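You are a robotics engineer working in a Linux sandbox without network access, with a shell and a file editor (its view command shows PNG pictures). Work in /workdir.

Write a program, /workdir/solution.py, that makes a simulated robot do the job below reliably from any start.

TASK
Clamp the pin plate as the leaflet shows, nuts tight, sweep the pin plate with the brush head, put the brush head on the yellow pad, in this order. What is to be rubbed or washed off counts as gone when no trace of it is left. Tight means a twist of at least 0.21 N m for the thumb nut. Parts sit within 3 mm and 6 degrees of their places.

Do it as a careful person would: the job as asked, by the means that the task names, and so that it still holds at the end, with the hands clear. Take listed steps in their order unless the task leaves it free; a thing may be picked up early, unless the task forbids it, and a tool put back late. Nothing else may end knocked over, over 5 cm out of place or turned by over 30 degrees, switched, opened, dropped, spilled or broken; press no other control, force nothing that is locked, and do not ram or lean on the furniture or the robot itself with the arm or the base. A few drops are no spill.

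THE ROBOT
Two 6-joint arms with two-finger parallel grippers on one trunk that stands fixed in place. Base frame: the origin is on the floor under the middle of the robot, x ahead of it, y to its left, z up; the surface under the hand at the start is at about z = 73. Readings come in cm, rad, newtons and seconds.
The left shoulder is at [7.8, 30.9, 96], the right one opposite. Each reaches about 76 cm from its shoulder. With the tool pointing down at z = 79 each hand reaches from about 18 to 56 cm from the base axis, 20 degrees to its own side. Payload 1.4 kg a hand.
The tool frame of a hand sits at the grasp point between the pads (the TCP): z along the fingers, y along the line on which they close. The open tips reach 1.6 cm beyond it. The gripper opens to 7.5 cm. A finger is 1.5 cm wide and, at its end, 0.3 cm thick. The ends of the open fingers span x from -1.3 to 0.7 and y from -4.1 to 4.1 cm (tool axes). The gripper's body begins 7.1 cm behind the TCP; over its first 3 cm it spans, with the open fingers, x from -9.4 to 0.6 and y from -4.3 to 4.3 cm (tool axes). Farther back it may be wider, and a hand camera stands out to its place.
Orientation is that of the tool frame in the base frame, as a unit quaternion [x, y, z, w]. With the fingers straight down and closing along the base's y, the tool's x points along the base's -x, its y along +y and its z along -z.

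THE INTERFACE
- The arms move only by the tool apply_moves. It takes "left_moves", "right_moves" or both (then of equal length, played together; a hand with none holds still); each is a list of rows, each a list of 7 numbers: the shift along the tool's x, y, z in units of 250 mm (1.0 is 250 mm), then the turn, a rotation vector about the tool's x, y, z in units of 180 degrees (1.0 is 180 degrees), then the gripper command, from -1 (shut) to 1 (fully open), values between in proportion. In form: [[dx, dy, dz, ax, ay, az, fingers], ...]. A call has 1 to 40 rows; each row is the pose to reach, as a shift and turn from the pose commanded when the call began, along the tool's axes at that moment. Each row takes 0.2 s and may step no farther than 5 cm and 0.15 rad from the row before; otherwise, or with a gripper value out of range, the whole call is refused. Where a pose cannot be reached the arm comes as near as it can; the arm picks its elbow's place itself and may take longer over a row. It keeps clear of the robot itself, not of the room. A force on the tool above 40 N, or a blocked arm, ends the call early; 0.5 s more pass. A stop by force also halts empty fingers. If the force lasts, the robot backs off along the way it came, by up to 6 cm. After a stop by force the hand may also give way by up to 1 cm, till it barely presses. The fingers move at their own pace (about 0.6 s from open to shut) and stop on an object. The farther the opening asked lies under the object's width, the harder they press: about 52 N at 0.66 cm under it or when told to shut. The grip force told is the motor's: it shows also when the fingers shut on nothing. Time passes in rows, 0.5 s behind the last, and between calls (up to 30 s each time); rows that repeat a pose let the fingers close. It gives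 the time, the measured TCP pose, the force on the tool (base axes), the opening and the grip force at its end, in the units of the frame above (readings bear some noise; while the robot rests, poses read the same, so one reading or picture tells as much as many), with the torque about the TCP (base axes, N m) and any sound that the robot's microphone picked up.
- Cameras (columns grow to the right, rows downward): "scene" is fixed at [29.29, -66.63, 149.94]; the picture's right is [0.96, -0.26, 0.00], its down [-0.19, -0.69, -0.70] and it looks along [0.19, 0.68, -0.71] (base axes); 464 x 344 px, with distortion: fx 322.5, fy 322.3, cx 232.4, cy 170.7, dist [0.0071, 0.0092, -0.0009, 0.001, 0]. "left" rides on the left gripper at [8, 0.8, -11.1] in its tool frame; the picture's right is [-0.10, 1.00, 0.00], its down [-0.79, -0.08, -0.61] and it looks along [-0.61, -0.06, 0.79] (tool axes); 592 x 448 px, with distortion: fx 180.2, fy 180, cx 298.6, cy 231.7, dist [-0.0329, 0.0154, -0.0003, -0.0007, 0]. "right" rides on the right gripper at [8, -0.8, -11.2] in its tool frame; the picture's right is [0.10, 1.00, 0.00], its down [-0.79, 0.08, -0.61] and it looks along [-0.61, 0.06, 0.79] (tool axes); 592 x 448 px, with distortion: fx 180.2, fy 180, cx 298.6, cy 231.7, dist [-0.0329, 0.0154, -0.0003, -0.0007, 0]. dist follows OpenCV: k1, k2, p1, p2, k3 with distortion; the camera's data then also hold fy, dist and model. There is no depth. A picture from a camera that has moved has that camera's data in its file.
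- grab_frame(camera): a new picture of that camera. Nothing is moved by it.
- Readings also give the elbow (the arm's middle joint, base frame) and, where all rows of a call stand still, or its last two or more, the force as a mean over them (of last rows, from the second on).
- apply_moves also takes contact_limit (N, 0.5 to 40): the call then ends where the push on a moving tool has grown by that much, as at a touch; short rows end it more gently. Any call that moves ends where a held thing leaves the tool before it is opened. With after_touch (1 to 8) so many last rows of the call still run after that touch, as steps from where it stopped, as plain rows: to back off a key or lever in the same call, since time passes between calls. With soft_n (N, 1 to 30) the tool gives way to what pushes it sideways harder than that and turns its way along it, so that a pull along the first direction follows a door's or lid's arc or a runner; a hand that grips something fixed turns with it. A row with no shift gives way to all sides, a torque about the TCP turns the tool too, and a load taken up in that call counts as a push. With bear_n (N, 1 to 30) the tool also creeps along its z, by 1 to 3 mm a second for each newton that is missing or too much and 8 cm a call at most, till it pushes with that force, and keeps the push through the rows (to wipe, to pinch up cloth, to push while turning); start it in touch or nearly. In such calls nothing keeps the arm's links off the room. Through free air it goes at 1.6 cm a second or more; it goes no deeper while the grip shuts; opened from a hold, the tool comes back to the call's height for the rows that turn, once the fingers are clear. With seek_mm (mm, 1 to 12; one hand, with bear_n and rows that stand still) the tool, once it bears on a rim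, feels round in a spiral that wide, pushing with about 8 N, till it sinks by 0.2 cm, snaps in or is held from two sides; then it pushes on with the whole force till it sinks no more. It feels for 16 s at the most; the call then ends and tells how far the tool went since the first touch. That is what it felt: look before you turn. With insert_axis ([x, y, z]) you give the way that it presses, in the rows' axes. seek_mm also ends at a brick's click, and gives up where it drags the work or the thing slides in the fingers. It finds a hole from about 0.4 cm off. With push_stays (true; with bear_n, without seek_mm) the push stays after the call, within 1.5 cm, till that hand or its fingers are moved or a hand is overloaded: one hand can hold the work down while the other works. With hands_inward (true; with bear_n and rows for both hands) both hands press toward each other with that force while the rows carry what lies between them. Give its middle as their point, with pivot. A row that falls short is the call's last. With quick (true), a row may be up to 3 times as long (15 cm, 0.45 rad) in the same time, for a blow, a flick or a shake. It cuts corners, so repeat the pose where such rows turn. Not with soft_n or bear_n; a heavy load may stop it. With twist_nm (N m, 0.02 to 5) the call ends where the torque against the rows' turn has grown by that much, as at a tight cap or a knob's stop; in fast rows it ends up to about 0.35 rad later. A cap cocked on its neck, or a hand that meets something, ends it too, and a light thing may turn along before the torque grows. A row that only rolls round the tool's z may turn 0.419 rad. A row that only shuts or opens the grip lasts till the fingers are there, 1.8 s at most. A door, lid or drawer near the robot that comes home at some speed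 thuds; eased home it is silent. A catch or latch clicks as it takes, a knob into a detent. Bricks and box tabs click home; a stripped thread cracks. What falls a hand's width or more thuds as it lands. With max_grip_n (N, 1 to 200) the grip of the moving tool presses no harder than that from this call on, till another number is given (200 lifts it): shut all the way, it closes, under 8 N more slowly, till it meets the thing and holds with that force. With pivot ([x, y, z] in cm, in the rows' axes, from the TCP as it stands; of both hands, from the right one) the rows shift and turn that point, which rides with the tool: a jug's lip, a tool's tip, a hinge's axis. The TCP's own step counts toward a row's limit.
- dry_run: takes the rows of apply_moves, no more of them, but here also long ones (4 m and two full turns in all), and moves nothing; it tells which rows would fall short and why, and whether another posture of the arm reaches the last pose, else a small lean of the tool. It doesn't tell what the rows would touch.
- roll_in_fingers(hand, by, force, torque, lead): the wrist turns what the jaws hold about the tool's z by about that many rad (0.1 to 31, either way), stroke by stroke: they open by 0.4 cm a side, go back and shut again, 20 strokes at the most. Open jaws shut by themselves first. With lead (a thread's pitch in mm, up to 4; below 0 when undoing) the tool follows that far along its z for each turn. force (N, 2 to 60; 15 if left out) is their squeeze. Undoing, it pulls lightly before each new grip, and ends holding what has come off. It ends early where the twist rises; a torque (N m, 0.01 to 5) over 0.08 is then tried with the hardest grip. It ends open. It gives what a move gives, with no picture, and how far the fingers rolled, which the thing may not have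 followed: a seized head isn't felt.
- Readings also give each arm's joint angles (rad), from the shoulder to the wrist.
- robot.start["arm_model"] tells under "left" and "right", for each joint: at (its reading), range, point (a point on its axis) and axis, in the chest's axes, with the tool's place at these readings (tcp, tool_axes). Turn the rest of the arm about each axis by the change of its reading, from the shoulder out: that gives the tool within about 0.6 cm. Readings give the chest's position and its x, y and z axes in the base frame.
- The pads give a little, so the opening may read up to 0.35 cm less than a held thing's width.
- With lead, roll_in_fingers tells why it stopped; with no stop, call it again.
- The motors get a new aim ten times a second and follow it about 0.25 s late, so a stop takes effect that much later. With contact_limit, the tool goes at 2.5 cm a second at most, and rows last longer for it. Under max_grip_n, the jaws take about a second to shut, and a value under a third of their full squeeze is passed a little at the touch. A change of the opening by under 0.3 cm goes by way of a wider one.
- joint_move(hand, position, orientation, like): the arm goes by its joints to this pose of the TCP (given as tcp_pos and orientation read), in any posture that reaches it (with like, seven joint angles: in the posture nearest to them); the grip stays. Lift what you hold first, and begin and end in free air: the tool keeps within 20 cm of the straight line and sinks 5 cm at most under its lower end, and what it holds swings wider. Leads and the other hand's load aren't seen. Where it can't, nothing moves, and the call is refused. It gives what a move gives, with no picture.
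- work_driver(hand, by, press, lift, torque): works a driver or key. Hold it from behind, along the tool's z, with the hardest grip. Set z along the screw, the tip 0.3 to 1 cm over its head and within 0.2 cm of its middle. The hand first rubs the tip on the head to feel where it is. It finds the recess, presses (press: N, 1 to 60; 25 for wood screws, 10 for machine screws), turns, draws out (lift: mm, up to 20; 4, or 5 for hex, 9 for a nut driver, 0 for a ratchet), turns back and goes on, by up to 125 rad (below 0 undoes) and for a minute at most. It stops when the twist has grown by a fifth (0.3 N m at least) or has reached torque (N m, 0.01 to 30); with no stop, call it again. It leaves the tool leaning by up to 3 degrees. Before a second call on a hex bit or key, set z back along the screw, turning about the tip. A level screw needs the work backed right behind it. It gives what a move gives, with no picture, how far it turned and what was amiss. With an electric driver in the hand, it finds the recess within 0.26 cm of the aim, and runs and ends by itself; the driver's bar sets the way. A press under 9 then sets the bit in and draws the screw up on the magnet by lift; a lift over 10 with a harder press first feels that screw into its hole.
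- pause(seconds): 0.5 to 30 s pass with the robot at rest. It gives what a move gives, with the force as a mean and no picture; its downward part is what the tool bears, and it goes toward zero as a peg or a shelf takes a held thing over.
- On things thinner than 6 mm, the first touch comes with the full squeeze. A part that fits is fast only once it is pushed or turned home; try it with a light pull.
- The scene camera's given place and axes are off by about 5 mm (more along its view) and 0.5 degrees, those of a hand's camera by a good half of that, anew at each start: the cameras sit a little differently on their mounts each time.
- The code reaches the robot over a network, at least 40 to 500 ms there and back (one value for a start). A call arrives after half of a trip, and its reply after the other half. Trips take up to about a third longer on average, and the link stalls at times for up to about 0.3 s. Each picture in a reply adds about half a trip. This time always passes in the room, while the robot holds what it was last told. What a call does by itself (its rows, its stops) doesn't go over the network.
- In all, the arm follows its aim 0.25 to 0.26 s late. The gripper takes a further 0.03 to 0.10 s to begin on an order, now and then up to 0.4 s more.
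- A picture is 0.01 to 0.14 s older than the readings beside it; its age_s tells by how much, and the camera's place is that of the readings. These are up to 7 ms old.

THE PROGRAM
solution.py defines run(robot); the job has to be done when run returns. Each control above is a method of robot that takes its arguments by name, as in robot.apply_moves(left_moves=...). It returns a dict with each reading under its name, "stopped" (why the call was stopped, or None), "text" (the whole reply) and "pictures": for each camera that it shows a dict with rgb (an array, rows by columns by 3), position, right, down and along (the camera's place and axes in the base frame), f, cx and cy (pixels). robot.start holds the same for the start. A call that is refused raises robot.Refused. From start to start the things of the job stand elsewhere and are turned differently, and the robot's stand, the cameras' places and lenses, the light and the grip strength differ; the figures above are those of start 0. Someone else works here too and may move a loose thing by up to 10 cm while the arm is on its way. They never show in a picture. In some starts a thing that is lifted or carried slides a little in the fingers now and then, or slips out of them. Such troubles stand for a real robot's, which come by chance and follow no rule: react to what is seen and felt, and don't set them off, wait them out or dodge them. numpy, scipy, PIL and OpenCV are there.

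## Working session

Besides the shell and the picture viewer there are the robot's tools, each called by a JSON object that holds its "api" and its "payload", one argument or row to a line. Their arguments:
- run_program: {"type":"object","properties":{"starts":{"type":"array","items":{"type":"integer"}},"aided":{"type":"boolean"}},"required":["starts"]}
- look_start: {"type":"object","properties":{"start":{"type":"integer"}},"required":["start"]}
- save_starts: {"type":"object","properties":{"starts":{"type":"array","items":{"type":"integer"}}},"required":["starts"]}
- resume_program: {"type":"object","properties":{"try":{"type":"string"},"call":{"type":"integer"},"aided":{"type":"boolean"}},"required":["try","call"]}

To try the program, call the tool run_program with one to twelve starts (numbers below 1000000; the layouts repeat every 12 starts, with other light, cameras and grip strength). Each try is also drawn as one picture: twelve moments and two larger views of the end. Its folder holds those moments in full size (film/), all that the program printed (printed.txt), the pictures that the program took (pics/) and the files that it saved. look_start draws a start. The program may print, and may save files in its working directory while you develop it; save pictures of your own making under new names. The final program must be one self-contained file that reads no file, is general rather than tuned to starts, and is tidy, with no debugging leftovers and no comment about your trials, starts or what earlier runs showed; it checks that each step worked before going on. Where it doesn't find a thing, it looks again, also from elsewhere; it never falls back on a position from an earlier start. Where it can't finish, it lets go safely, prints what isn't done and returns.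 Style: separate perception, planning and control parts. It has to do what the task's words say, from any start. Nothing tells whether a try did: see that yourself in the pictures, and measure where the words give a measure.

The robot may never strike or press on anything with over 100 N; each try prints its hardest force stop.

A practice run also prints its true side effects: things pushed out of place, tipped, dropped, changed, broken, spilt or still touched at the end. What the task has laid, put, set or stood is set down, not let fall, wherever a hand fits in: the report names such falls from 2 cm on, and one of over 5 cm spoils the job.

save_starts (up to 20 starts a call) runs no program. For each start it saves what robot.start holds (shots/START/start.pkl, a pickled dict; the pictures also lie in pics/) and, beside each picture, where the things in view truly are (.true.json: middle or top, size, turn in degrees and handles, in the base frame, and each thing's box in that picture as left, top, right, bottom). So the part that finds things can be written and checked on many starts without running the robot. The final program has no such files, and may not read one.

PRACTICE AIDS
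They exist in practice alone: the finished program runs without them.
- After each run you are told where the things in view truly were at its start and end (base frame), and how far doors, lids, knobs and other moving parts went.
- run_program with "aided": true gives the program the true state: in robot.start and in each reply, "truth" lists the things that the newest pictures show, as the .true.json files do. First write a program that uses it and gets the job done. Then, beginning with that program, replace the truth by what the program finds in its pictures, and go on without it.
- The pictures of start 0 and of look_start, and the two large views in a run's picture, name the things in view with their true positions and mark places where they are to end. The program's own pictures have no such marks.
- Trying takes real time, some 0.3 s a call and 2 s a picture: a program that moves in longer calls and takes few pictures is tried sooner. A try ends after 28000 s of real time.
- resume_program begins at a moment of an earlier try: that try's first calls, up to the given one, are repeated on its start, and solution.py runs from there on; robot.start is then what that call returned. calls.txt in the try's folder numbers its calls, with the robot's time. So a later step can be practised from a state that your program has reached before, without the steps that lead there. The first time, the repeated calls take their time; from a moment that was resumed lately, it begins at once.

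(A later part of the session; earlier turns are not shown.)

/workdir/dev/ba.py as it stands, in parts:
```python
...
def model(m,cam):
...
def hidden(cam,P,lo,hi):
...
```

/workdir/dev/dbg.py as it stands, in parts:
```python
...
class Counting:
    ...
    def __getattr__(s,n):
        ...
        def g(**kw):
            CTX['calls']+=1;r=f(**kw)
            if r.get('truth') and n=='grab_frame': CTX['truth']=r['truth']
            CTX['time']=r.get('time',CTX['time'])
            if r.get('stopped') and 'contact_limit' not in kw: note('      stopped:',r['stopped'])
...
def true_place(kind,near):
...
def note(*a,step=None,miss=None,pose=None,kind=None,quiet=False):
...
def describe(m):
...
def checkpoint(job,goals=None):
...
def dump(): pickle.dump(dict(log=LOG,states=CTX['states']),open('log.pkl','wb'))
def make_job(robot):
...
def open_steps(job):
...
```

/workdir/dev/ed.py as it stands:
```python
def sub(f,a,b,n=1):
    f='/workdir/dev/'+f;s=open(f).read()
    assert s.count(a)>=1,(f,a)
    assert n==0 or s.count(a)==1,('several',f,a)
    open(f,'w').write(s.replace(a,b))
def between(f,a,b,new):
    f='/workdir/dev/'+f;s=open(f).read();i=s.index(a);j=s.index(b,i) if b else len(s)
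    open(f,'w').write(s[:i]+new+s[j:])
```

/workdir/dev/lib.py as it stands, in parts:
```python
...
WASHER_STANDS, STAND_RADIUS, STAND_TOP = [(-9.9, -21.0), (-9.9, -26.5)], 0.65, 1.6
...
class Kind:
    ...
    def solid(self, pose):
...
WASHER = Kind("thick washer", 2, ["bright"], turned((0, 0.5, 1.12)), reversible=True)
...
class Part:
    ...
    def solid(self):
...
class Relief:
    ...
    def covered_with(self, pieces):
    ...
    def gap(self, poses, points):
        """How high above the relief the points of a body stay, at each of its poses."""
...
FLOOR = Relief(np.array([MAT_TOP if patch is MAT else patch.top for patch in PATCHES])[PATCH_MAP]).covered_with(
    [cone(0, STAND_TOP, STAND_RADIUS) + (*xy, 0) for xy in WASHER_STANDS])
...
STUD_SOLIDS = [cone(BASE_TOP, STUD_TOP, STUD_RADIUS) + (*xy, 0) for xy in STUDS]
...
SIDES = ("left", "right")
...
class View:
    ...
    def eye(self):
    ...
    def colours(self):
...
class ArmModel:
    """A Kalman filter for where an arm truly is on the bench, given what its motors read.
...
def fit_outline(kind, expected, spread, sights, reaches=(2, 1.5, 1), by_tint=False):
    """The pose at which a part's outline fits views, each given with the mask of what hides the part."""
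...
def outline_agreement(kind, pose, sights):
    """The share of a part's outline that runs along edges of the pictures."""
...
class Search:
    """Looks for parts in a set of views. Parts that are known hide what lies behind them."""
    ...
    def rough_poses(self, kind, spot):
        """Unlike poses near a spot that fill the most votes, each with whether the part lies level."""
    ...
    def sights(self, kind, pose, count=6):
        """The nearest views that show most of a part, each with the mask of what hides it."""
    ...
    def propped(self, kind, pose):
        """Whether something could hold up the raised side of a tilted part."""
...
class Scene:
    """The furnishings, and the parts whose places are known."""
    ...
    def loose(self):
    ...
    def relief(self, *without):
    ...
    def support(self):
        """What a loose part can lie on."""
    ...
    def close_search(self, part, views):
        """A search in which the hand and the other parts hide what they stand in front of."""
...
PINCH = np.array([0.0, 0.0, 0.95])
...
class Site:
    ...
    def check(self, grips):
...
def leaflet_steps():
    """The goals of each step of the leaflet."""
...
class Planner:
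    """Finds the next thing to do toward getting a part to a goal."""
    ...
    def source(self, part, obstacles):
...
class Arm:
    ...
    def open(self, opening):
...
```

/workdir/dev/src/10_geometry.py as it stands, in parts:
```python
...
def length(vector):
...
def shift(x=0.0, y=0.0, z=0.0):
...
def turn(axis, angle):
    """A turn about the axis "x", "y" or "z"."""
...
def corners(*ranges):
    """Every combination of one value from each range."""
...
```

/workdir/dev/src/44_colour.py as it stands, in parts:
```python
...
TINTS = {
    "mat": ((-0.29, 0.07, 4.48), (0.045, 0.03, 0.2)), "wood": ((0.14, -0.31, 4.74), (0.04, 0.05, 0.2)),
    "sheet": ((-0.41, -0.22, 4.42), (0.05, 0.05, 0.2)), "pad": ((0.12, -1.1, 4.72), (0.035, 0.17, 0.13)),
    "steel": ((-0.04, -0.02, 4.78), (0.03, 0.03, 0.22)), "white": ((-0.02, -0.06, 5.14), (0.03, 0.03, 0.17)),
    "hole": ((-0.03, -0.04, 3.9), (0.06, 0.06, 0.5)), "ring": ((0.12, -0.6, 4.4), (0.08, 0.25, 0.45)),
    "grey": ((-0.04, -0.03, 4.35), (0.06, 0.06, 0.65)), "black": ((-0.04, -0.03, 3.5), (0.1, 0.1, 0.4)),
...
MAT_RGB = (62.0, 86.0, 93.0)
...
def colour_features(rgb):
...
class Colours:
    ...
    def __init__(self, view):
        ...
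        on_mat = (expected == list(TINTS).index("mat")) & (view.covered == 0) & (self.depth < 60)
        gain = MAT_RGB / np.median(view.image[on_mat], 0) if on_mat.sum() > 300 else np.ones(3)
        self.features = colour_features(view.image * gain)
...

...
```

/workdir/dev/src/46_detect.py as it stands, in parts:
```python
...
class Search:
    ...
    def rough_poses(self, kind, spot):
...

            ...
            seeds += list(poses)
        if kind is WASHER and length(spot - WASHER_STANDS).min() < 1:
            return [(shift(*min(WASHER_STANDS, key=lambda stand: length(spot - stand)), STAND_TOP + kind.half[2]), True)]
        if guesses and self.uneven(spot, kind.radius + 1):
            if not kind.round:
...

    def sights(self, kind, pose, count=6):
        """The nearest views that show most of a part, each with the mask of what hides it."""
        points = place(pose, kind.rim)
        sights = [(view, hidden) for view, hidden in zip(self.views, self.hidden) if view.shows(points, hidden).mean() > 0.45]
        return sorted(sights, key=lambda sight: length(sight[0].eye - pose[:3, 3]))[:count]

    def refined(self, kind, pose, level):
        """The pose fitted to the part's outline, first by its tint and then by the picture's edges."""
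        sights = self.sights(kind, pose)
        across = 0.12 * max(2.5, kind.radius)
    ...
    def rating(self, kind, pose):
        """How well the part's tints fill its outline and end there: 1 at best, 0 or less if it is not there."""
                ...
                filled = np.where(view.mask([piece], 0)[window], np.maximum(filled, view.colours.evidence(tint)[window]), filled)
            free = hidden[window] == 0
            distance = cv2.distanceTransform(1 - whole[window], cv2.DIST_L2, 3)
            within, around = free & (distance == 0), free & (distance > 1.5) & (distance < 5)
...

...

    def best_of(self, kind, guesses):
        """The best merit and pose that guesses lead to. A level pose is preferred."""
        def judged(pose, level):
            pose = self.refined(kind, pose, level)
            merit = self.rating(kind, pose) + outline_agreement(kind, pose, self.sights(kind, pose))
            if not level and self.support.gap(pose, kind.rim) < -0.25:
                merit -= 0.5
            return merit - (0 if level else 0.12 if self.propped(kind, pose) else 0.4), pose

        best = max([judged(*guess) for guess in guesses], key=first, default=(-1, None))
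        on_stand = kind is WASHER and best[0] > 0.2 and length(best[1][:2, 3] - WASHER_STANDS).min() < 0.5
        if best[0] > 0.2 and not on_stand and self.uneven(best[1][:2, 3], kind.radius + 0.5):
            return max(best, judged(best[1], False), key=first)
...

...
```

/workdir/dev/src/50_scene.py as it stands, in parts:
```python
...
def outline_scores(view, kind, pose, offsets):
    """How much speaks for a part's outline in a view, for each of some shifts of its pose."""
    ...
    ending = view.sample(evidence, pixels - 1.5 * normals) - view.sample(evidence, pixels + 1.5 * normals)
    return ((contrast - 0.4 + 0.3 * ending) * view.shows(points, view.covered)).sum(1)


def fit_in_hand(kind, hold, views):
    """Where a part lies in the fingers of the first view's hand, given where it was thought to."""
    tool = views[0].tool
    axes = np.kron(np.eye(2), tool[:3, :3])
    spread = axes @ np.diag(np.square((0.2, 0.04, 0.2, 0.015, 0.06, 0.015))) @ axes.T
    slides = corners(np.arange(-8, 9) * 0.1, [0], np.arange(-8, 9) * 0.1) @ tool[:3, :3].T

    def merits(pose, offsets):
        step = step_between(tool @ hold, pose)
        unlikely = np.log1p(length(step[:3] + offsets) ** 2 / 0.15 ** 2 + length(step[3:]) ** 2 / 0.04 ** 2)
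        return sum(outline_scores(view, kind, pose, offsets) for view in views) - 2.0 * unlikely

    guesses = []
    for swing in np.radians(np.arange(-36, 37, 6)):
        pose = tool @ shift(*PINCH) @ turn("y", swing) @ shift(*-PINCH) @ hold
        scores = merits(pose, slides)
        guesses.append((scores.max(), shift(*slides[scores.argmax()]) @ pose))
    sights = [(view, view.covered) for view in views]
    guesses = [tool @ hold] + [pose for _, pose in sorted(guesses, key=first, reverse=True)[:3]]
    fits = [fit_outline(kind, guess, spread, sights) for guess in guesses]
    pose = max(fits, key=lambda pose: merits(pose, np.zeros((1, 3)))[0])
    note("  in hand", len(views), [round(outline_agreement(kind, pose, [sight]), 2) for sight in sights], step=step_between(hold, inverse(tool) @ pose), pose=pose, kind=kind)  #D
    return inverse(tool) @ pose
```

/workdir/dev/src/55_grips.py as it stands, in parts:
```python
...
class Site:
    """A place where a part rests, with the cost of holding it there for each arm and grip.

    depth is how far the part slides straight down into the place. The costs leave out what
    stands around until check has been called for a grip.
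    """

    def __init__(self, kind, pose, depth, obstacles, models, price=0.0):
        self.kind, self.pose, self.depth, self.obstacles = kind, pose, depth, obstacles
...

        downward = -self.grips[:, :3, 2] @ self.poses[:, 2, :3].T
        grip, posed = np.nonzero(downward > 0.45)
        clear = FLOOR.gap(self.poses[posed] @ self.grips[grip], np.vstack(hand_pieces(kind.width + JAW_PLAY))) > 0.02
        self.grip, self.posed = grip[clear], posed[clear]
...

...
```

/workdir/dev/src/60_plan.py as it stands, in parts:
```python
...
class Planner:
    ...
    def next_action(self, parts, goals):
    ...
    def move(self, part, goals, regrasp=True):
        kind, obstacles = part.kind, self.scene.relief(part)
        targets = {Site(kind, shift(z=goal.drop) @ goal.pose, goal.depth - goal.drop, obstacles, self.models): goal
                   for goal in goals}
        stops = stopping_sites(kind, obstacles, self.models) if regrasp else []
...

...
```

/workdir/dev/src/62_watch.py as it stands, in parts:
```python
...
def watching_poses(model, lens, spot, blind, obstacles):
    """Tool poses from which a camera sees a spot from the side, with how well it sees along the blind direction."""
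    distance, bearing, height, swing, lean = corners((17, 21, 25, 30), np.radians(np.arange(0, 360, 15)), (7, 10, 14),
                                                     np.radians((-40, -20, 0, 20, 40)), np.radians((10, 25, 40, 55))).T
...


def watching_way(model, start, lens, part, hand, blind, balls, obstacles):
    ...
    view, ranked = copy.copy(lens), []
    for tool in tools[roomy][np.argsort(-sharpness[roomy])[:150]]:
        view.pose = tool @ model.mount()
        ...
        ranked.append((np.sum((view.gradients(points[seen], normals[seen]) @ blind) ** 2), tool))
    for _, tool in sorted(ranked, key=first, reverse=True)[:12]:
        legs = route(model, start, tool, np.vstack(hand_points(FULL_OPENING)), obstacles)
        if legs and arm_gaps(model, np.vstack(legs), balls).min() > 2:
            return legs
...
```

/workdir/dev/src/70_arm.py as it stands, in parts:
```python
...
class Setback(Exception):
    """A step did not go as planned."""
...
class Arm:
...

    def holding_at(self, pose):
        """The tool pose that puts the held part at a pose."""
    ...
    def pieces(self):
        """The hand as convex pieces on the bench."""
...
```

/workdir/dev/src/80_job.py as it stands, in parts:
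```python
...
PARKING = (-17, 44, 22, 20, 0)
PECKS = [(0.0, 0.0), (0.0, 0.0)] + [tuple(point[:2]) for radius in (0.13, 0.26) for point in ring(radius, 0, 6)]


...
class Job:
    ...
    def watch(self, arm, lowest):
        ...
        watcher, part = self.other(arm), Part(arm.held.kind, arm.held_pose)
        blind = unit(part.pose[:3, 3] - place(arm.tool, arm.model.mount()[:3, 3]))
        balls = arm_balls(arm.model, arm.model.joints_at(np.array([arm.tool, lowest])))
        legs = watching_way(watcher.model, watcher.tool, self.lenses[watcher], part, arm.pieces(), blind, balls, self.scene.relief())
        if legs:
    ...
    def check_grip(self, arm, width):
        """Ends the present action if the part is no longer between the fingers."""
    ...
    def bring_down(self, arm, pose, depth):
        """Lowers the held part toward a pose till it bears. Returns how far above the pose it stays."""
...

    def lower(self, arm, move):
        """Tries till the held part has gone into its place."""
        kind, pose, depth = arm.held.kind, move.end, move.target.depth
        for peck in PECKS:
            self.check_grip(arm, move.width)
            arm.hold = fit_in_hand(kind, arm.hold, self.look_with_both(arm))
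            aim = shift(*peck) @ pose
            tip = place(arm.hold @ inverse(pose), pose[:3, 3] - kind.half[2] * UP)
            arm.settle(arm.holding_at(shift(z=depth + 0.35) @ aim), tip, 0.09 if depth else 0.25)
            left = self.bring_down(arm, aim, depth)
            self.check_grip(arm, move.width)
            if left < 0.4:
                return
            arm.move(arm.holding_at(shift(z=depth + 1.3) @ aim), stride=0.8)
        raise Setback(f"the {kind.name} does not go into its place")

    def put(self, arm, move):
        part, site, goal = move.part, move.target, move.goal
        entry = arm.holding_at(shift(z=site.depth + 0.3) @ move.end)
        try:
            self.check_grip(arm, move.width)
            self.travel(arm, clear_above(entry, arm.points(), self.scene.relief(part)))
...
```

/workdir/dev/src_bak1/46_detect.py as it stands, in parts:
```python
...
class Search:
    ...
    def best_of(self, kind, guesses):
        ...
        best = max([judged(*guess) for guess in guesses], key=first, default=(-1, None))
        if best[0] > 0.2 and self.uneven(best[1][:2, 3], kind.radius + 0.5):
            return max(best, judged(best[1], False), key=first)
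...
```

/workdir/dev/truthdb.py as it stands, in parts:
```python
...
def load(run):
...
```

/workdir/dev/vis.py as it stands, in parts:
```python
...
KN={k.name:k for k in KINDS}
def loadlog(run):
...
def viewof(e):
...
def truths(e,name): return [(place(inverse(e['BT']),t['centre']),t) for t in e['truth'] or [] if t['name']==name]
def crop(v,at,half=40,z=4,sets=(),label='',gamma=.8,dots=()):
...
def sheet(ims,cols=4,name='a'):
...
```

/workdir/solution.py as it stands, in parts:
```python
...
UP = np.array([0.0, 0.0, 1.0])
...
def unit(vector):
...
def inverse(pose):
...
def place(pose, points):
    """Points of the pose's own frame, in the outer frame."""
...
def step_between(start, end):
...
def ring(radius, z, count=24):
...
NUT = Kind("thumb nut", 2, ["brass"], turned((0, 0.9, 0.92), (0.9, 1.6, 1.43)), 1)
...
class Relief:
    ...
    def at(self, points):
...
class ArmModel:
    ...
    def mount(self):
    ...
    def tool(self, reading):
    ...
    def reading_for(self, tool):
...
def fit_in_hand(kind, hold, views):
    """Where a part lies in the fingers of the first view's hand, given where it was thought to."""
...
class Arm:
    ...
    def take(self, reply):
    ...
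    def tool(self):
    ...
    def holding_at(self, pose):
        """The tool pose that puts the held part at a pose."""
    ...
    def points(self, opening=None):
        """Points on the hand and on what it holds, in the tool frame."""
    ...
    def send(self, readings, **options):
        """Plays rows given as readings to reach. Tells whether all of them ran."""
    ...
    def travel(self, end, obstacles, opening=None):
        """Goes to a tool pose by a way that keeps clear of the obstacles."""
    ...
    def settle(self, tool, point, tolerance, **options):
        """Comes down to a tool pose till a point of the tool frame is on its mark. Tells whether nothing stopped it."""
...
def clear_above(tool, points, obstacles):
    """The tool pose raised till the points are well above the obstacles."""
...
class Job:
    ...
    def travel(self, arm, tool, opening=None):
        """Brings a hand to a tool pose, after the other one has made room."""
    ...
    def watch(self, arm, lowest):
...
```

```bash
cd /workdir/dev; cat > t.py <<'E'
from ed import *
sub('src/44_colour.py','''        gain = MAT_RGB / np.median''','''        on_mat &= length(colour_features(view.image)[..., :2] - TINTS["mat"][0][:2]) < 0.18
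        gain = MAT_RGB / np.median''')
sub('src/46_detect.py','''            free = hidden[window] == 0
''','''            free = (hidden[window] == 0) & (view.colours.depth[window] > length(view.eye - pose[:3, 3]) - kind.radius)
''')
sub('src/46_detect.py','''        if kind is WASHER and length(spot - WASHER_STANDS).min() < 1:
            return [(shift(*min(WASHER_STANDS, key=lambda stand: length(spot - stand)), STAND_TOP + kind.half[2]), True)]
''','''        if kind is WASHER and length(spot - WASHER_STANDS).min() < 1.6:
            guesses.append((shift(*min(WASHER_STANDS, key=lambda stand: length(spot - stand)), STAND_TOP + kind.half[2]), True))
''')
sub('src/46_detect.py','''            pose = self.refined(kind, pose, level)
            merit =''','''            pose = self.refined(kind, pose, level)
            if kind is WASHER and not level and length(pose[:2, 3] - WASHER_STANDS).min() < 0.6:
                pose, level = self.refined(kind, shift(*pose[:2, 3], STAND_TOP + kind.half[2]), True), True
            merit =''')
sub('src/46_detect.py','''        on_stand = kind is WASHER and best[0] > 0.2 and length(best[1][:2, 3] - WASHER_STANDS).min() < 0.5
        if best[0] > 0.2 and not on_stand and self''','''        if best[0] > 0.2 and self''')
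E
python t.py; ./mk.sh; cat >> vis.py <<'E'
def loadstate(run,call=None):
    S=pickle.load(open(glob.glob(f'/workdir/runs/{run}*')[0]+'/log.pkl','rb'))['states']
    st=S[-1] if call is None else [s for s in S if s['calls']==call][-1]
    sc=Scene();sc.furnishings=st['furn'];sc.parts=[Part(KN[n],T,f) for n,T,f in st['parts']]
    ms=[ArmModel(h,st['BT']) for h in SIDES]
    for m,a in zip(ms,st['arms']): m.__dict__.update(a['model'])
    steps=leaflet_steps()
    for g in sum(steps,[]): g.part=next((p for p in sc.parts if p.fitted and p.kind is g.kind and length((p.pose-g.pose)[:2,3])<.5),None)
    return sc,ms,steps
def desc(T): return f'lean{np.degrees(np.arccos(-T[2,2])):3.0f} hd{np.degrees(np.arctan2(-T[0,1],T[1,1])):5.0f} pit{np.degrees(np.arcsin(-T[2,0])):4.0f} jaw{np.degrees(np.arcsin(T[2,1])):4.0f}'
E
cat > t.py <<'E'
from vis import *
sc,ms,steps=loadstate('018_start21')
for p in sc.loose(): print(p.kind.name,p.pose[:3,3],p.pose[:3,2])
p=[p for p in sc.loose() if p.kind is WASHER][0];pl=Planner(sc,ms)
s=pl.source(p,sc.relief(p));print(np.isfinite(s.costs).sum(1),s.depth);s.check(np.arange(len(s.grips)));print(np.isfinite(s.costs).sum(1))
for run,i,name in (('018_start4',58,'pin plate'),('018_start9',74,'buffer sleeve'),('018_start9',78,'buffer sleeve'),('018_start9',83,'buffer sleeve')):
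    e=loadlog(run)[i];S=pickle.load(open(glob.glob(f'/workdir/runs/{run}*')[0]+'/log.pkl','rb'))['states']
    sc,ms,steps=loadstate(run,max(s['calls'] for s in S if s['calls']<e['calls']));v=viewof(e)
    p=min([p for p in sc.loose() if p.kind.name==name],key=lambda p:length(p.pose[:3,3]-v.eye));s=sc.close_search(p,[v])
    print(name,s.rating(p.kind,p.pose),s.best_of(p.kind,[(p.pose,True)])[0])
E
OMP_NUM_THREADS=1 python t.py
```

```text
brush head [ 6.74 27.56  5.32] [0.01 0.   1.  ]
thumb nut [ -9.9 -32.    1.6] [-0.  0.  1.]
thumb nut [ 11.13 -40.97   1.6 ] [-0.  0.  1.]
thick washer [ -7.39 -17.19   1.18] [ 0.27 -0.14  0.95]
[0 8] 0.1974478845400044
[0 0]
pin plate 0.7489928040984762 1.546791441899717
buffer sleeve 0.5654259169087646 1.1524944354970503
buffer sleeve 0.4818041648125671 0.8415115189077431
buffer sleeve 0.25994187916156564 0.8959727595951281
```

```bash
cd /workdir/dev; cat > t.py <<'E'
from vis import *
sc,ms,steps=loadstate('018_start21');L=loadlog('018_start21')
p=[p for p in sc.loose() if p.kind is WASHER][0];sc.parts.remove(p)
V=[viewof(e) for e in L[112:115]]
s=Search(V,sc.support(),FLOOR.covered_with(sc.furnishings+STUD_SOLIDS),sc.parts)
spot=p.pose[:2,3];ims=[]
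G=s.rough_poses(WASHER,spot);P=[]
for g,l in G:
    q=s.refined(WASHER,g,l);print(l,g[:3,3],q[:3,3],q[:3,2],s.rating(WASHER,q),outline_agreement(WASHER,q,s.sights(WASHER,q)),s.propped(WASHER,q),s.support.gap(q,WASHER.rim));P.append(q)
print(s.best_of(WASHER,G));print(truths(L[114],'thick washer'))
for v in V: ims.append(crop(v,p.pose[:3,3],25,6,[WASHER.solid(P[0]),p.solid]))
sheet(ims,3)
E
OMP_NUM_THREADS=1 python t.py
```

```text
True [ -7.38 -17.15   1.05] [ -7.42 -17.15   1.04] [ 0. -0.  1.] 0.6781566875617028 0.44698307197389064 True -0.0051578672318461916
True [ -7.72 -16.61   1.92] [ -7.68 -16.65   1.92] [ 0.45 -0.89 -0.  ] 0.41161869264345163 0.19770696748829258 True -0.0001884555807289967
True [ -7.87 -16.93   1.92] [ -7.77 -16.83   1.92] [-0.77  0.64  0.  ] 0.4075476980552964 0.20041094456007072 True 9.018588099474201e-05
False [ -7.38 -17.15   1.05] [ -7.4  -17.19   1.19] [ 0.21 -0.17  0.96] 0.695443275386134 0.5083393259013719 True -0.15571797878985305
False [ -7.62 -16.66   1.92] [ -7.64 -16.73   1.87] [ 0.29 -0.95 -0.08] 0.4627729687221065 0.24019726940042888 True -0.0667720758552044
(np.float64(1.1251397595355934), array([[  0.07,  -1.  ,   0.  ,  -7.42],
       [  1.  ,   0.07,  -0.  , -17.15],
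       [  0.  ,   0.  ,   1.  ,   1.04],
       [  0.  ,   0.  ,   0.  ,   1.  ]]))
[(array([ -7.4, -17.1,   1. ]), {'name': 'thick washer', 'centre': [39.9, -15.1, 74.0], 'size': [2.3, 2.3, 0.5], 'yaw': -96.0, 'tilt': 0, 'foot_top_z': [73.8, 74.3]}), (array([  0.1, -10.2,   8.3]), {'name': 'thick washer', 'centre': [47.4, -8.2, 81.3], 'size': [2.3, 2.3, 0.5], 'yaw': -77.0, 'tilt': 0, 'foot_top_z': [81.0, 81.5]})]
```

View /workdir/pics/a.png

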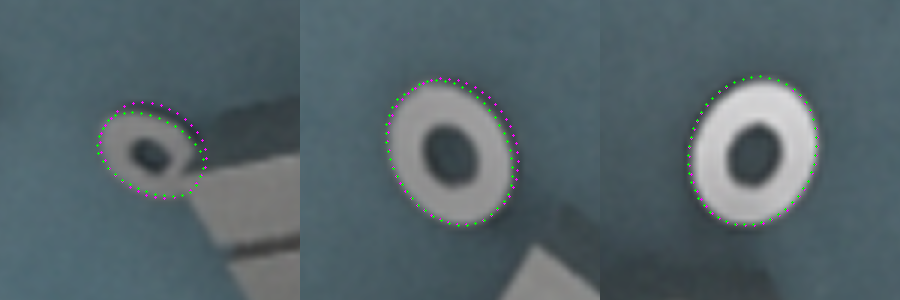

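```bash
cd /workdir/dev; cat > t.py <<'E'
from ed import *
between('src/46_detect.py','        points = place(pose, kind.rim)\n        around = points[:, None] + ring(0.35','    def best_of','''        points = place(pose, kind.rim)
        props = self.clutter.at(points[:, None] + ring(0.35, 0, 8)).max(1)
        lowest = np.average(points, 0, np.exp((points[:, 2].min() - points[:, 2]) / 0.03))
        raised = (points - pose[:3, 3]) @ unit((pose[:3, 3] - lowest) * (1, 1, 0)) > 0
        return (raised & (props > points[:, 2] - 0.2) & (props > self.support.at(lowest) + 0.2)).any()

''')
sub('src/55_grips.py','''    depth is how far the part slides straight down into the place. The costs leave out what
    stands around until check has been called for a grip.
    """

    def __init__(self, kind, pose, depth, obstacles, models, price=0.0):''','''    depth is how far the part slides straight down into the place; where it is screwed down, the
    hand has to lie along its axis. The costs leave out what stands around until check has been
    called for a grip.
    """

    def __init__(self, kind, pose, depth, obstacles, models, price=0.0, screwed=False):''')
sub('src/55_grips.py','''        grip, posed = np.nonzero(downward > 0.45)
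''','''        axial = (downward > 0.999) & (length(self.grips[:, None, :2, 3]) < 0.01)
        grip, posed = np.nonzero(axial if screwed else downward > 0.45)
''')
sub('src/60_plan.py','''        targets = {Site(kind, shift(z=goal.drop) @ goal.pose, goal.depth - goal.drop, obstacles, self.models): goal
                   for goal in goals}''','''        targets = {Site(kind, shift(z=goal.drop) @ goal.pose, goal.depth - goal.drop, obstacles, self.models,
                        screwed=kind is NUT): goal for goal in goals}''')
sub('dbg.py','''if r.get('truth') and n=='grab_frame': CTX['truth']=r['truth']''','''if r.get('truth') and n=='grab_frame':
                names={t['name'] for t in r['truth']};CTX['truth']=r['truth']+([t for t in CTX['truth'] or [] if t['name'] not in names and CTX.get('last')==CTX['calls']-1]);CTX['last']=CTX['calls']''')
E
python t.py; cat > e6.py <<'E'
def tell(arm,what):
    r=arm.reply;s=arm.side
    note(what,'stopped',r['stopped'],'F',r[s+'_force'],'M',r[s+'_moment'],'open',r[s+'_opening'],'J',r[s+'_joint angles'] if s+'_joint angles' in r else '', 'tool',arm.tool[:3,3],desc(arm.tool))
def run(robot):
    try:
        job=make_job(robot);steps=open_steps(job)
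        for p in job.scene.loose():
            if p.kind is WASHER: p.pose=shift(*p.pose[:2,3],STAND_TOP+.25)
        job.fill(steps[7])
        goals=[g for g in steps[8] if g.part is None]
        checkpoint(job,goals)
        move=job.planner.next_action([p for p in job.scene.loose() if p.kind is NUT],goals);describe(move)
        arm=job.arms[move.arm];job.pick(arm,move)
        part,site=move.part,move.target;pose,depth=move.end,site.depth
        job.travel(arm,clear_above(arm.holding_at(shift(z=depth+.3)@pose),arm.points(),job.scene.relief(part)))
        job.watch(arm,move.end@move.grip)
        arm.hold=fit_in_hand(NUT,arm.hold,job.look_with_both(arm))
        tip=place(arm.hold@inverse(pose),pose[:3,3]-NUT.half[2]*UP)
        arm.settle(arm.holding_at(shift(z=depth+.35)@pose),tip,.09)
        checkpoint(job,goals)
        arm.send(list(arm.model.reading_for(arm.holding_at(shift(z=np.arange(depth+.25,0,-.08))@pose))),contact_limit=5)
        note('down',step=step_between(pose,arm.held_pose));tell(arm,'down')
        fit_in_hand(NUT,arm.hold,job.look_with_both(arm))
        checkpoint(job,goals)
        for k in range(6):
            arm.take(job.arms[0].robot.roll_in_fingers(hand=arm.side,by=31,force=15,torque=0.35,lead=1.25))
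            note(arm.reply['text']);tell(arm,'rolled');note({k:v for k,v in arm.reply.items() if not k.startswith(('left','right','text','truth','pictures','chest'))})
            vs=job.look_with_both(arm);note('nut truth',true_place(NUT,pose[:3,3]))
            if arm.reply['stopped']: break
    except Exception: print(traceback.format_exc()[-300:]);note(traceback.format_exc())
    finally: dump()
E
./mk.sh e6.py 018_start21 338; python -c "import ast;ast.parse(open('/workdir/solution.py').read())"; sed -n 336,340p ../runs/018_start21/calls.txt | cut -c1-150
```

```text
336 697.1 s apply_moves
337 697.2 s grab_frame
338 697.5 s grab_frame
339 705.8 s apply_moves
340 708.5 s apply_moves
```

{"api": "resume_program", "payload": {
  "try": "018_start21",
  "call": 338,
  "aided": true
}}

```text
start 21: the program ran to its end; ended at 847 s after 98 calls; force stops 0; side effects: jig washer0 is still touched; picture: runs/019_start21/film.png
truly, at the start (base frame, cm): locating pin middle [50.6, 38.7, 75.6], turned 128.0 degrees; locating pin middle [59.1, 18.3, 75.6], turned -39.0 degrees; rest button middle [64.9, 10.7, 74.2], turned -11.0 degrees; rest button middle [54.3, 40.0, 75.0], turned 86.0 degrees; stop pin middle [44.4, 43.3, 75.7], turned 134.0 degrees; stop pin middle [61.6, 34.2, 74.9], turned -2.0 degrees; pin plate middle [56.5, -24.8, 74.7], turned -90.0 degrees; heel post middle [66.7, 7.1, 75.5], turned -89.0 degrees; buffer sleeve middle [58.0, -9.7, 75.1], turned -164.0 degrees; strap clamp middle [43.1, -20.4, 74.4], turned 90.0 degrees; thick washer middle [37.4, -19.0, 74.8], turned -90.0 degrees; heel post middle [60.4, -4.9, 76.3], turned -48.0 degrees; buffer sleeve middle [65.0, -19.2, 74.3], turned 178.0 degrees; strap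 clamp middle [43.1, -33.1, 74.4], turned -90.0 degrees; thick washer middle [37.4, -24.5, 74.8], turned -90.0 degrees; thumb nut middle [37.4, -30.0, 74.6], turned -90.0 degrees
truly, at the end (base frame, cm): stop pin middle [51.2, 4.8, 77.5], turned 83.0 degrees; stop pin middle [51.2, -0.8, 77.5], turned -39.0 degrees; pin plate middle [47.4, 2.0, 78.9], turned -90.0 degrees; heel post middle [47.3, 15.4, 78.1], turned -119.0 degrees; strap clamp middle [47.4, 12.7, 80.4], turned 90.0 degrees; thick washer middle [47.1, 12.2, 84.6], turned -52.0 degrees; heel post middle [47.3, -11.4, 78.1], turned -15.0 degrees; buffer sleeve middle [47.3, 12.2, 78.1], turned -140.0 degrees; strap clamp middle [47.3, -8.7, 80.4], turned -90.0 degrees; thick washer middle [47.4, -8.2, 81.3], turned -77.0 degrees; thumb nut middle [37.4, -30.0, 74.6], turned -90.0 degrees; thumb nut middle [58.5, -39.0, 74.6], turned 71.0 degrees; brush head middle [54.1, 29.6, 78.3], turned 25.0 degrees; yellow pad top [56.3, 36.5, 73.8], turned -90.0 degrees; slotted fixture table middle [47.3, 2.0, 78.5], turned -90.0 degrees; fixture kit board middle [44.8, 2.0, 74.0], turned -90.0 degrees
m, action)
    ~~~~~~~~^^^^^^^^^^^^^
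  File "solution.py", line 2144, in put
    self.lower(arm, move)
    ~~~~~~~~~~^^^^^^^^^^^
  File "solution.py", line 2130, in lower
    raise Setback(f"the {kind.name} does not go into its place")
<run_path>.Setback: the thick washer does not go into its place
```

```bash
cd /workdir/dev; cut -c1-190 ../runs/019_start21/notes.txt | head -50
```

```text
 339 p-1  == t=0 real=1108 thick washer left 3.6 [ -9.9 -21.    1.8] lean 25 hd  -60 pit  25 jaw  -0 -> [ 0.  10.2  8.7] lean 25 hd  -30 pit  25 jaw   0 
 342 p0   refit thick washer merit 0.96 mm [-0.1 -0.3 -0. ] deg [0. 0. 0.] at [ -9.9 -21.    1.8] tilt 0 | err mm [ 0.4 -0.4  0.5] true tilt 0
 343 p0      settle [ 1.   1.4 -0.6]
 344 p0      settle [-0.1 -0.  -0.2]
 345 p1   refit thick washer merit 0.90 mm [-0.3 -0.  -0. ] deg [ 0.  0. -0.] at [ -9.9 -21.    1.8] tilt 0 | err mm [ 0.1 -0.5  0.5] true tilt 0
 345 p1   at grasp mm [1.4 0.6 0.1] deg [0.6 0.3 0.3]
 346 p1   moved in shut mm [-0.  -1.1  0.2] deg [-0.3  0.2  0.3]
 346 p1   shut 2.02 2.24
 351 p3     in hand 2 [np.float64(0.64), np.float64(0.33)] mm [-4.3 -0.2  5. ] deg [-0.  -0.3  0. ] at [ 0.4 10.  11.7] tilt 179 | err mm [ 4.5 -2.7 -3.4] true tilt 1
 352 p3      settle [-1.6  2.   1.2]
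 353 p3      settle [-1.   1.2  0.2]
 354 p3      settle [0.  0.4 1.1]
 355 p3   lowered left 1.42 True [0.4, -0.7, 1.8] mm [ 0.5 -0.4 14.2] deg [0.6 0.2 0.5]
 358 p5     in hand 2 [np.float64(0.72), np.float64(0.23)] mm [-0.1 -0.   0.1] deg [ 0.2 -1.  -0.1] at [ 0.1 10.2 11.4] tilt 180 | err mm [ 4.5 -2.9 -3.6] true tilt 1
 359 p5      settle [-0.2 -0.  -0.1]
 360 p5   lowered left 1.35 True [-1.3, 0.7, 0.1] mm [ 0.2 -0.3 13.5] deg [0.3 0.1 0.6]
 361 p5   rocked left 1.30 True [-1.6, 0.8, 0.8] mm [ 2.6  0.1 13. ] deg [0.4 0.6 0.6]
 364 p7     in hand 2 [np.float64(0.68), np.float64(0.16)] mm [ 0.2 -0.2 -0.5] deg [-0.   0.7  0. ] at [ 0.1 10.  11.5] tilt 179 | err mm [ 4.  -3.6 -2.8] true tilt 1
 365 p7      settle [ 0.4 -0.8 -0.7]
 366 p7      settle [ 0.5 -0.4  0.9]
 367 p7   lowered left 1.37 True [-0.3, 1.1, 0.6] mm [ 0.2 -0.2 13.7] deg [-0.7  0.5  0.3]
 370 p9     in hand 2 [np.float64(0.75), np.float64(0.29)] mm [ 0.3 -0.1 -0.4] deg [ 0.1  0.1 -0.1] at [ 0.2 10.1 11.5] tilt 179 | err mm [ 3.2 -2.1 -2.7] true tilt 1
 371 p9      settle [ 0.4 -1.3  0.9]
 372 p9      settle [-1.1 -0.7  0.5]
 373 p9      settle [-0.5 -0.6  0.6]
 374 p9   lowered left 1.42 True [-0.7, 1.8, 0.9] mm [ 0.5 -0.5 14.2] deg [-0.7  0.4  0.5]
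 377 p11    in hand 2 [np.float64(0.76), np.float64(0.26)] mm [-0.5  0.   0.8] deg [-0.  0.  0.] at [ 0.3 10.2 11.5] tilt 179 | err mm [ 4.6 -3.1 -3. ] true tilt 1
 378 p11     settle [0.1 0.5 1.4]
 379 p11     settle [ 0.1  0.1 -0.7]
 380 p11  lowered left 1.38 True [-1.1, 0.6, -0.2] mm [ 0.4 -0.8 13.8] deg [-0.6  0.4  0.5]
 383 p13    in hand 2 [np.float64(0.71), np.float64(0.16)] mm [-0.1  0.   0.4] deg [-0.  -0.2  0. ] at [ 0.1 10.2 11.4] tilt 179 | err mm [ 4.4 -3.6 -3.7] true tilt 1
 384 p13     settle [ 0.7 -0.1  1.1]
 385 p13     settle [-0.3  0.1  0.3]
 386 p13  lowered left 1.33 True [1.0, 0.1, 1.5] mm [-0.3 -0.2 13.3] deg [-0.4  0.5  0.4]
 387 p13  rocked left 1.32 True [-0.9, 0.1, 2.2] mm [ 1.4 -0.6 13.2] deg [-0.8 -0.8  0.4]
 390 p15    in hand 2 [np.float64(0.68), np.float64(0.26)] mm [ 1.4  0.  -2.4] deg [ 0.1  1.2 -0. ] at [-0.3 10.3 11.6] tilt 180 | err mm [ 2.6 -2.2 -2. ] true tilt 0
 391 p15     settle [ 0.7 -0.6  0.8]
 392 p15     settle [-0.  -0.3 -0.6]
 393 p15  lowered left 1.47 True [0.8, -1.2, 1.5] mm [ 1.1  0.8 14.7] deg [-0.6 -0.4  0.3]
 396 p17    in hand 2 [np.float64(0.47), np.float64(0.31)] mm [-0.6  0.1  0.9] deg [ 0.1 -0.8 -0. ] at [ 0.1 10.1 11.5] tilt 179 | err mm [ 3.9 -2.  -1.7] true tilt 1
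 397 p17     settle [0.2 0.2 0.6]
 398 p17  lowered left 1.43 True [-0.9, 0.1, 1.7] mm [ 0.6 -0.2 14.3] deg [-0.8 -0.3  0.3]
 401 p19    in hand 2 [np.float64(0.6), np.float64(0.3)] mm [ 0.2 -0.  -0.3] deg [ 0.1 -0.2 -0. ] at [ 0.1 10.1 11.5] tilt 179 | err mm [ 3.3 -2.1 -1.8] true tilt 0
 402 p19     settle [ 0.  -1.3  0.7]
 403 p19     settle [0.2 0.1 0.3]
 404 p19  lowered left 1.43 True [-1.4, 0.7, 2.3] mm [-0.3  0.1 14.3] deg [-0.5 -0.1  0.5]
 407 p21    in hand 2 [np.float64(0.63), np.float64(0.35)] mm [ 0.5  0.  -0.5] deg [-0.1  1.8 -0. ] at [ 0.2 10.1 11.6] tilt 179 | err mm [ 2.5 -2.8 -2. ] true tilt 0
 408 p21     settle [0.1 0.2 1. ]
 409 p21  lowered left 1.47 True [-0.8, 0.6, -0.3] mm [-0.4 -0.3 14.7] deg [-0.4 -0.5  0.4]
 412 p23    in hand 2 [np.float64(0.55), np.float64(0.25)] mm [-0.8  0.   1. ] deg [-0.2 -1.4  0.1] at [ 0.2 10.3 11.4] tilt 178 | err mm [ 3.8 -2.7 -1.9] true tilt 2
```

```bash
cd /workdir/dev; cat > t.py <<'E'
from vis import *
L=loadlog('019_start21');ims=[]
for i in (2,3,4,5):
    e=L[i];v=viewof(e);o=L[2 if i<4 else 4];T=o['tool']@L[2]['hold']
    fit=L[3 if i<4 else 5]['pieces'][0][1]
    ims.append(crop(v,T[:3,3],25,6,[],f'{i} {e["side"]} {v.eye.round(0)}'));ims.append(crop(v,T[:3,3],25,6,[WASHER.solid(T),fit]))
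sheet(ims,4)
E
OMP_NUM_THREADS=1 python t.py
```

```text
(no output)
```

View /workdir/pics/a.png

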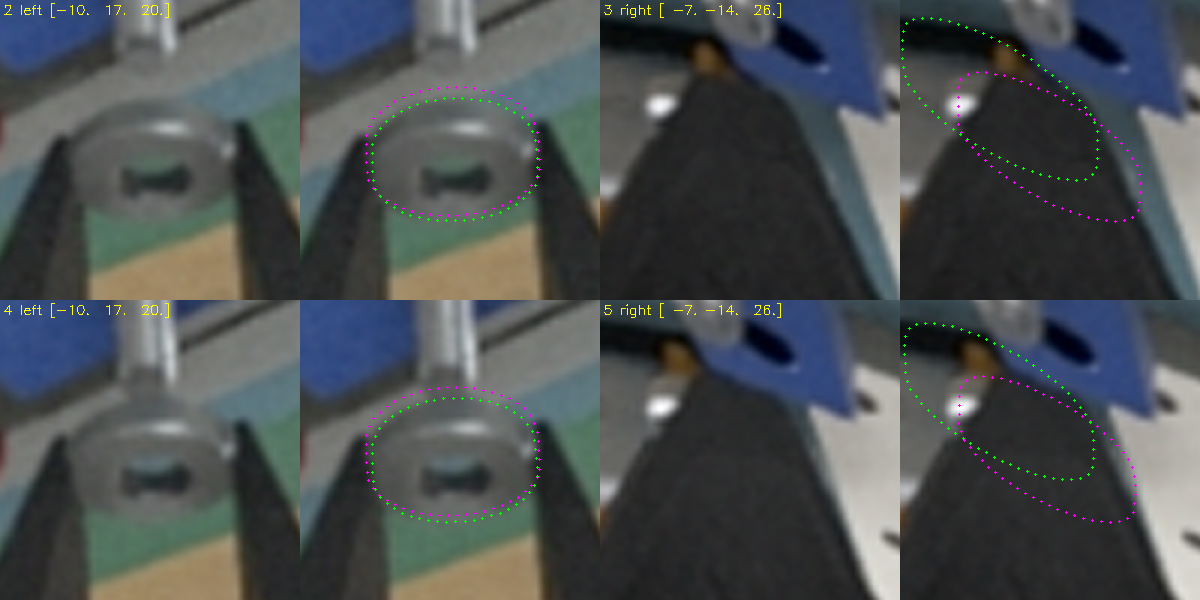

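```bash
cd /workdir/dev; cat > thand.py <<'E'
from vis import *
import lib,sys,os
def cases(runs):
    out=[]
    for run in runs:
        L=loadlog(run);prev=None
        for i,e in enumerate(L):
            if not e['held']: continue
            k=KN[e['held']];T=e['tool']@e['hold']
            c=[(p,t) for p,t in truths(e,k.name) if length(p-T[:3,3])<2.5]
            two=i+1<len(L) and L[i+1]['side']!=e['side'] and L[i+1]['calls']==e['calls']+1
            firstlook=prev is None or prev[0]!=k.name or i-prev[1]>2;prev=(k.name,i)
            if c: out.append(dict(run=run,i=i,kind=k.name,es=[e]+([L[i+1]] if two else []),true=c[0][0],tilt=c[0][1]['tilt'],first=firstlook))
    return out
if __name__=='__main__':
    C=cases([d.split('/')[-1] for p in sys.argv[1:] for d in sorted(glob.glob(f'/workdir/runs/{p}*')) if os.path.exists(d+'/log.pkl')])
    E=[]
    for c in C:
        if not c['first']: continue
        e=c['es'][0];k=KN[c['kind']];V=[viewof(x) for x in c['es']];R=e['tool'][:3,:3]
        slide=R.T@(c['true']-(e['tool']@e['hold'])[:3,3])
        h=fit_in_hand(k,e['hold'],V);err=(e['tool']@h)[:3,3]-c['true'];E.append(length(err[:2]))
        if length(slide)>.22 or E[-1]>.15: print(c['run'],c['i'],k.name[:12],len(V),'slide',(slide*10).round(1),'grav',(-R[2]).round(1),'tilt',c['tilt'],'| err',(err*10).round(1))
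    E=np.array(E)*10;print(len(E),'median',np.median(E),'>1.5:',(E>1.5).sum(),'>2.5:',(E>2.5).sum())
E
OMP_NUM_THREADS=1 python thand.py 016 017 018 019
```

```text
017_start9 23 rest button 1 slide [ 0.   1.1 -0.1] grav [ 0.6 -0.   0.8] tilt 0 | err [-1.6 -0.3 -0.5]
017_start9 33 locating pin 1 slide [-0.3 -0.3 -1.5] grav [0.2 0.  1. ] tilt 0 | err [ 2.6 -0.3 -3.1]
017_start9 38 stop pin 1 slide [-0.4 -0.  -0.5] grav [ 0.2 -0.   1. ] tilt 1 | err [-4.3 -1.9  4.8]
017_start9 43 stop pin 1 slide [-2.5 -0.8 -3.8] grav [ 0.3 -0.   0.9] tilt 0 | err [-2.2  0.5  1.7]
017_start9 77 buffer sleev 1 slide [ 0.4 -0.5 -1.2] grav [0.5 0.  0.9] tilt 1 | err [ 2.   1.8 -1.3]
017_start9 103 thick washer 1 slide [ 0.4  0.4 -1.5] grav [0.1 0.  1. ] tilt 0 | err [ 3.3  0.4 -2.9]
017_start9 125 thick washer 1 slide [ 1.1  0.2 -0.9] grav [0.1 0.  1. ] tilt 0 | err [ 3.8  0.9 -4. ]
018_start16 18 rest button 2 slide [ 0.2 -0.3 -2.2] grav [0.1 0.  1. ] tilt 0 | err [-0.3  0.3 -1. ]
018_start21 18 rest button 2 slide [-1.5 -0.3 -3.5] grav [ 0.1 -0.   1. ] tilt 0 | err [ 0.3  0.6 -0.3]
018_start21 24 rest button 2 slide [3.9 0.3 1.4] grav [ 0.5 -0.   0.9] tilt 1 | err [-0.7  0.2  0.5]
018_start21 62 heel post 2 slide [-5.5 -0.2 -2.9] grav [ 0.6 -0.   0.8] tilt 1 | err [ 0.4 -0.6  0.6]
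018_start21 74 buffer sleev 2 slide [0.3 0.7 1.1] grav [ 0.5 -0.   0.9] tilt 1 | err [-0.2 -1.7  0.6]
018_start9 54 heel post 2 slide [ 3.   0.3 -1.2] grav [ 0.5 -0.   0.9] tilt 2 | err [ 0.3 -0.1 -0.3]
019_start21 2 thick washer 2 slide [-0.9  0.  -0.3] grav [ 0.4 -0.   0.9] tilt 1 | err [ 4.5 -2.7 -3.4]
56 median 0.6866446267883075 >1.5: 9 >2.5: 6
```

```bash
cd /workdir/dev; cat > t.py <<'E'
from ed import *
sub('src/50_scene.py','contrast - 0.4 + 0.3 * ending','contrast - 0.5 + 0.3 * ending')
between('src/50_scene.py','def fit_in_hand',None,'''def fit_in_hand(kind, hold, views):
    """Where a part lies in the fingers of the first view's hand, given where it was thought to.

    The hand's own camera cannot tell a slide along its line of sight: that is left to the other view.
    """
    tool = views[0].tool
    sight = unit((hold[:3, 3] - place(inverse(tool), views[0].eye)) * (1, 0, 1))
    axes = tool[:3, :3] @ np.array([np.cross((0, 1, 0), sight), (0, 1, 0), sight]).T
    spread = np.kron(np.eye(2), axes) @ np.diag(np.square((0.15, 0.04, 0.05, 0.015, 0.06, 0.015))) @ np.kron(np.eye(2), axes).T
    steps = np.arange(-8, 9) * 0.1

    def merits(pose, across):
        slides, step = corners(across, [0], steps) @ axes.T, step_between(tool @ hold, pose)
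        unlikely = np.log1p(length(step[:3] + slides) ** 2 / 0.15 ** 2 + length(step[3:]) ** 2 / 0.04 ** 2)
        own, *others = [outline_scores(view, kind, pose, slides).reshape(len(across), -1) for view in views]
        return (own.max(1, keepdims=True) + sum(others)).ravel() - 3.0 * unlikely, slides

    guesses = []
    for swing in np.radians(np.arange(-36, 37, 6)):
        pose = tool @ shift(*PINCH) @ turn("y", swing) @ shift(*-PINCH) @ hold
        scores, slides = merits(pose, steps)
        guesses.append((scores.max(), shift(*slides[scores.argmax()]) @ pose))
    sights = [(view, view.covered) for view in views]
    guesses = [tool @ hold] + [pose for _, pose in sorted(guesses, key=first, reverse=True)[:3]]
    fits = [fit_outline(kind, guess, spread, sights) for guess in guesses]
    pose = max(fits, key=lambda pose: merits(pose, [0])[0][len(steps) // 2])
    note("  in hand", len(views), [float(round(outline_agreement(kind, pose, [sight]), 2)) for sight in sights], step=step_between(hold, inverse(tool) @ pose), pose=pose, kind=kind)  #D
    return inverse(tool) @ pose


''')
E
python t.py; ./mk.sh; OMP_NUM_THREADS=1 python thand.py 016 017 018 019
```

```text
Traceback (most recent call last):
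  File "/workdir/dev/thand.py", line 22, in <module>
    h=fit_in_hand(k,e['hold'],V);err=(e['tool']@h)[:3,3]-c['true'];E.append(length(err[:2]))
  File "/workdir/dev/lib.py", line 1282, in fit_in_hand
    scores, slides = merits(pose, steps)
                     ~~~~~~^^^^^^^^^^^^^
  File "/workdir/dev/lib.py", line 1277, in merits
    return (own.max(1, keepdims=True) + sum(others)).ravel() - 3.0 * unlikely, slides
           ~~~~~~~~~~~~~~~~~~~~~~~~~~~~~~~~~~~~~~~~~~~~~~~~~~^~~~~~~~~~~~~~~~
ValueError: operands could not be broadcast together with shapes (17,) (289,) 
```

```bash
cd /workdir/dev; cat > t.py <<'E'
from ed import *
sub('src/50_scene.py','''return (own.max(1, keepdims=True) + sum(others)).ravel() - 3.0 * unlikely, slides''','''return own.max(1).repeat(len(steps)) + np.ravel(sum(others)) - 3.0 * unlikely, slides''')
E
python t.py; ./mk.sh; OMP_NUM_THREADS=1 python thand.py 016 017 018 019
```

```text
017_start9 43 stop pin 1 slide [-2.5 -0.8 -3.8] grav [ 0.3 -0.   0.9] tilt 0 | err [ 0.9  0.8 -1.1]
017_start9 103 thick washer 1 slide [ 0.4  0.4 -1.5] grav [0.1 0.  1. ] tilt 0 | err [ 1.7  0.  -0.7]
018_start16 18 rest button 2 slide [ 0.2 -0.3 -2.2] grav [0.1 0.  1. ] tilt 0 | err [-0.2  0.3 -1.1]
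018_start21 18 rest button 2 slide [-1.5 -0.3 -3.5] grav [ 0.1 -0.   1. ] tilt 0 | err [ 0.6  0.4 -0.2]
018_start21 24 rest button 2 slide [3.9 0.3 1.4] grav [ 0.5 -0.   0.9] tilt 1 | err [-0.8  0.3  0.5]
018_start21 62 heel post 2 slide [-5.5 -0.2 -2.9] grav [ 0.6 -0.   0.8] tilt 1 | err [ 0.4 -0.6  0.6]
018_start21 74 buffer sleev 2 slide [0.3 0.7 1.1] grav [ 0.5 -0.   0.9] tilt 1 | err [-0.4 -2.   0.6]
018_start9 54 heel post 2 slide [ 3.   0.3 -1.2] grav [ 0.5 -0.   0.9] tilt 2 | err [ 0.6  1.2 -0.5]
56 median 0.6664863519347339 >1.5: 2 >2.5: 0
```

```bash
cd /workdir/dev; cat > t.py <<'E'
from ed import *
sub('src/80_job.py','''PECKS = [(0.0, 0.0), (0.0, 0.0)] + [tuple(point[:2]) for radius in (0.13, 0.26) for point in ring(radius, 0, 6)]
''','''# How far a held part may lie from where it is seen: along the camera's line of sight, and along the jaws.
UNSEEN_SLIDES = [(0, 0), (0, 0), (0, 0.16), (0, -0.16), *[(sign * along, 0) for along in (0.28, 0.56, 0.8) for sign in (-1, 1)]]
''')
between('src/80_job.py','    def lower(self','    def put(self','''    def lower(self, arm, move):
        """Tries till the held part has gone into its place. The height of each touch guides the next try."""
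        kind, pose, depth = arm.held.kind, move.end, move.target.depth
        enough = np.clip(depth - 0.7, 0.4, 1.5 if kind.round else 0.4)
        slides, rise = list(np.array(UNSEEN_SLIDES) @ (arm.sight(), arm.tool[:3, 1])), 0.0
        for _ in range(8):
            self.check_grip(arm, move.width)
            arm.hold = fit_in_hand(kind, arm.hold, self.look_with_both(arm))
            slide = slides.pop(np.argmin([abs(slide[2] - rise) / 0.12 + length(slide) / 0.3 for slide in slides]))
            aim = shift(*-slide) @ pose
            tip = place(arm.hold @ inverse(pose), pose[:3, 3] - kind.half[2] * UP)
            arm.settle(arm.holding_at(shift(z=depth + 0.35) @ aim), tip, 0.09 if depth else 0.25)
            left = self.bring_down(arm, aim, depth)
            self.check_grip(arm, move.width)
            if left < enough:
                return
            rise = depth - left + slide[2] - 0.05 if abs(depth - left) < 0.6 else 0.0
            arm.move(arm.holding_at(shift(z=max(left, depth) + 1.3) @ aim), stride=0.8)
        raise Setback(f"the {kind.name} does not go into its place")

''')
sub('src/80_job.py','''        blind = unit(part.pose[:3, 3] - place(arm.tool, arm.model.mount()[:3, 3]))
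''','')
sub('src/80_job.py','arm.pieces(), blind, balls,','arm.pieces(), arm.sight(), balls,')
sub('src/70_arm.py','''    def holding_at(self, pose):''','''    def sight(self):
        """The direction in which the hand's camera sees the held part, within the plane of the pads."""
        return self.tool[:3, :3] @ unit((self.hold - self.model.mount())[:3, 3] * (1, 0, 1))

    def holding_at(self, pose):''')
sub('src/62_watch.py','(7, 10, 14),','(3, 6, 10, 14),')
sub('src/62_watch.py','''    for tool in tools[roomy][np.argsort(-sharpness[roomy])[:150]]:''','''    for tool in tools[roomy][np.argsort(-sharpness[roomy])[:800:2]]:''')
sub('src/62_watch.py','''    for _, tool in sorted(ranked, key=first, reverse=True)[:12]:
''','''    for _, tool in sorted(ranked, key=first, reverse=True)[:12]:
        note("   watch", round(_), len(ranked), (tool @ model.mount())[:3, 3].round())  #D
''')
E
python t.py; ./mk.sh e6.py 018_start21 338; python -c "import ast;ast.parse(open('/workdir/solution.py').read())"
```

```text
(no output)
```

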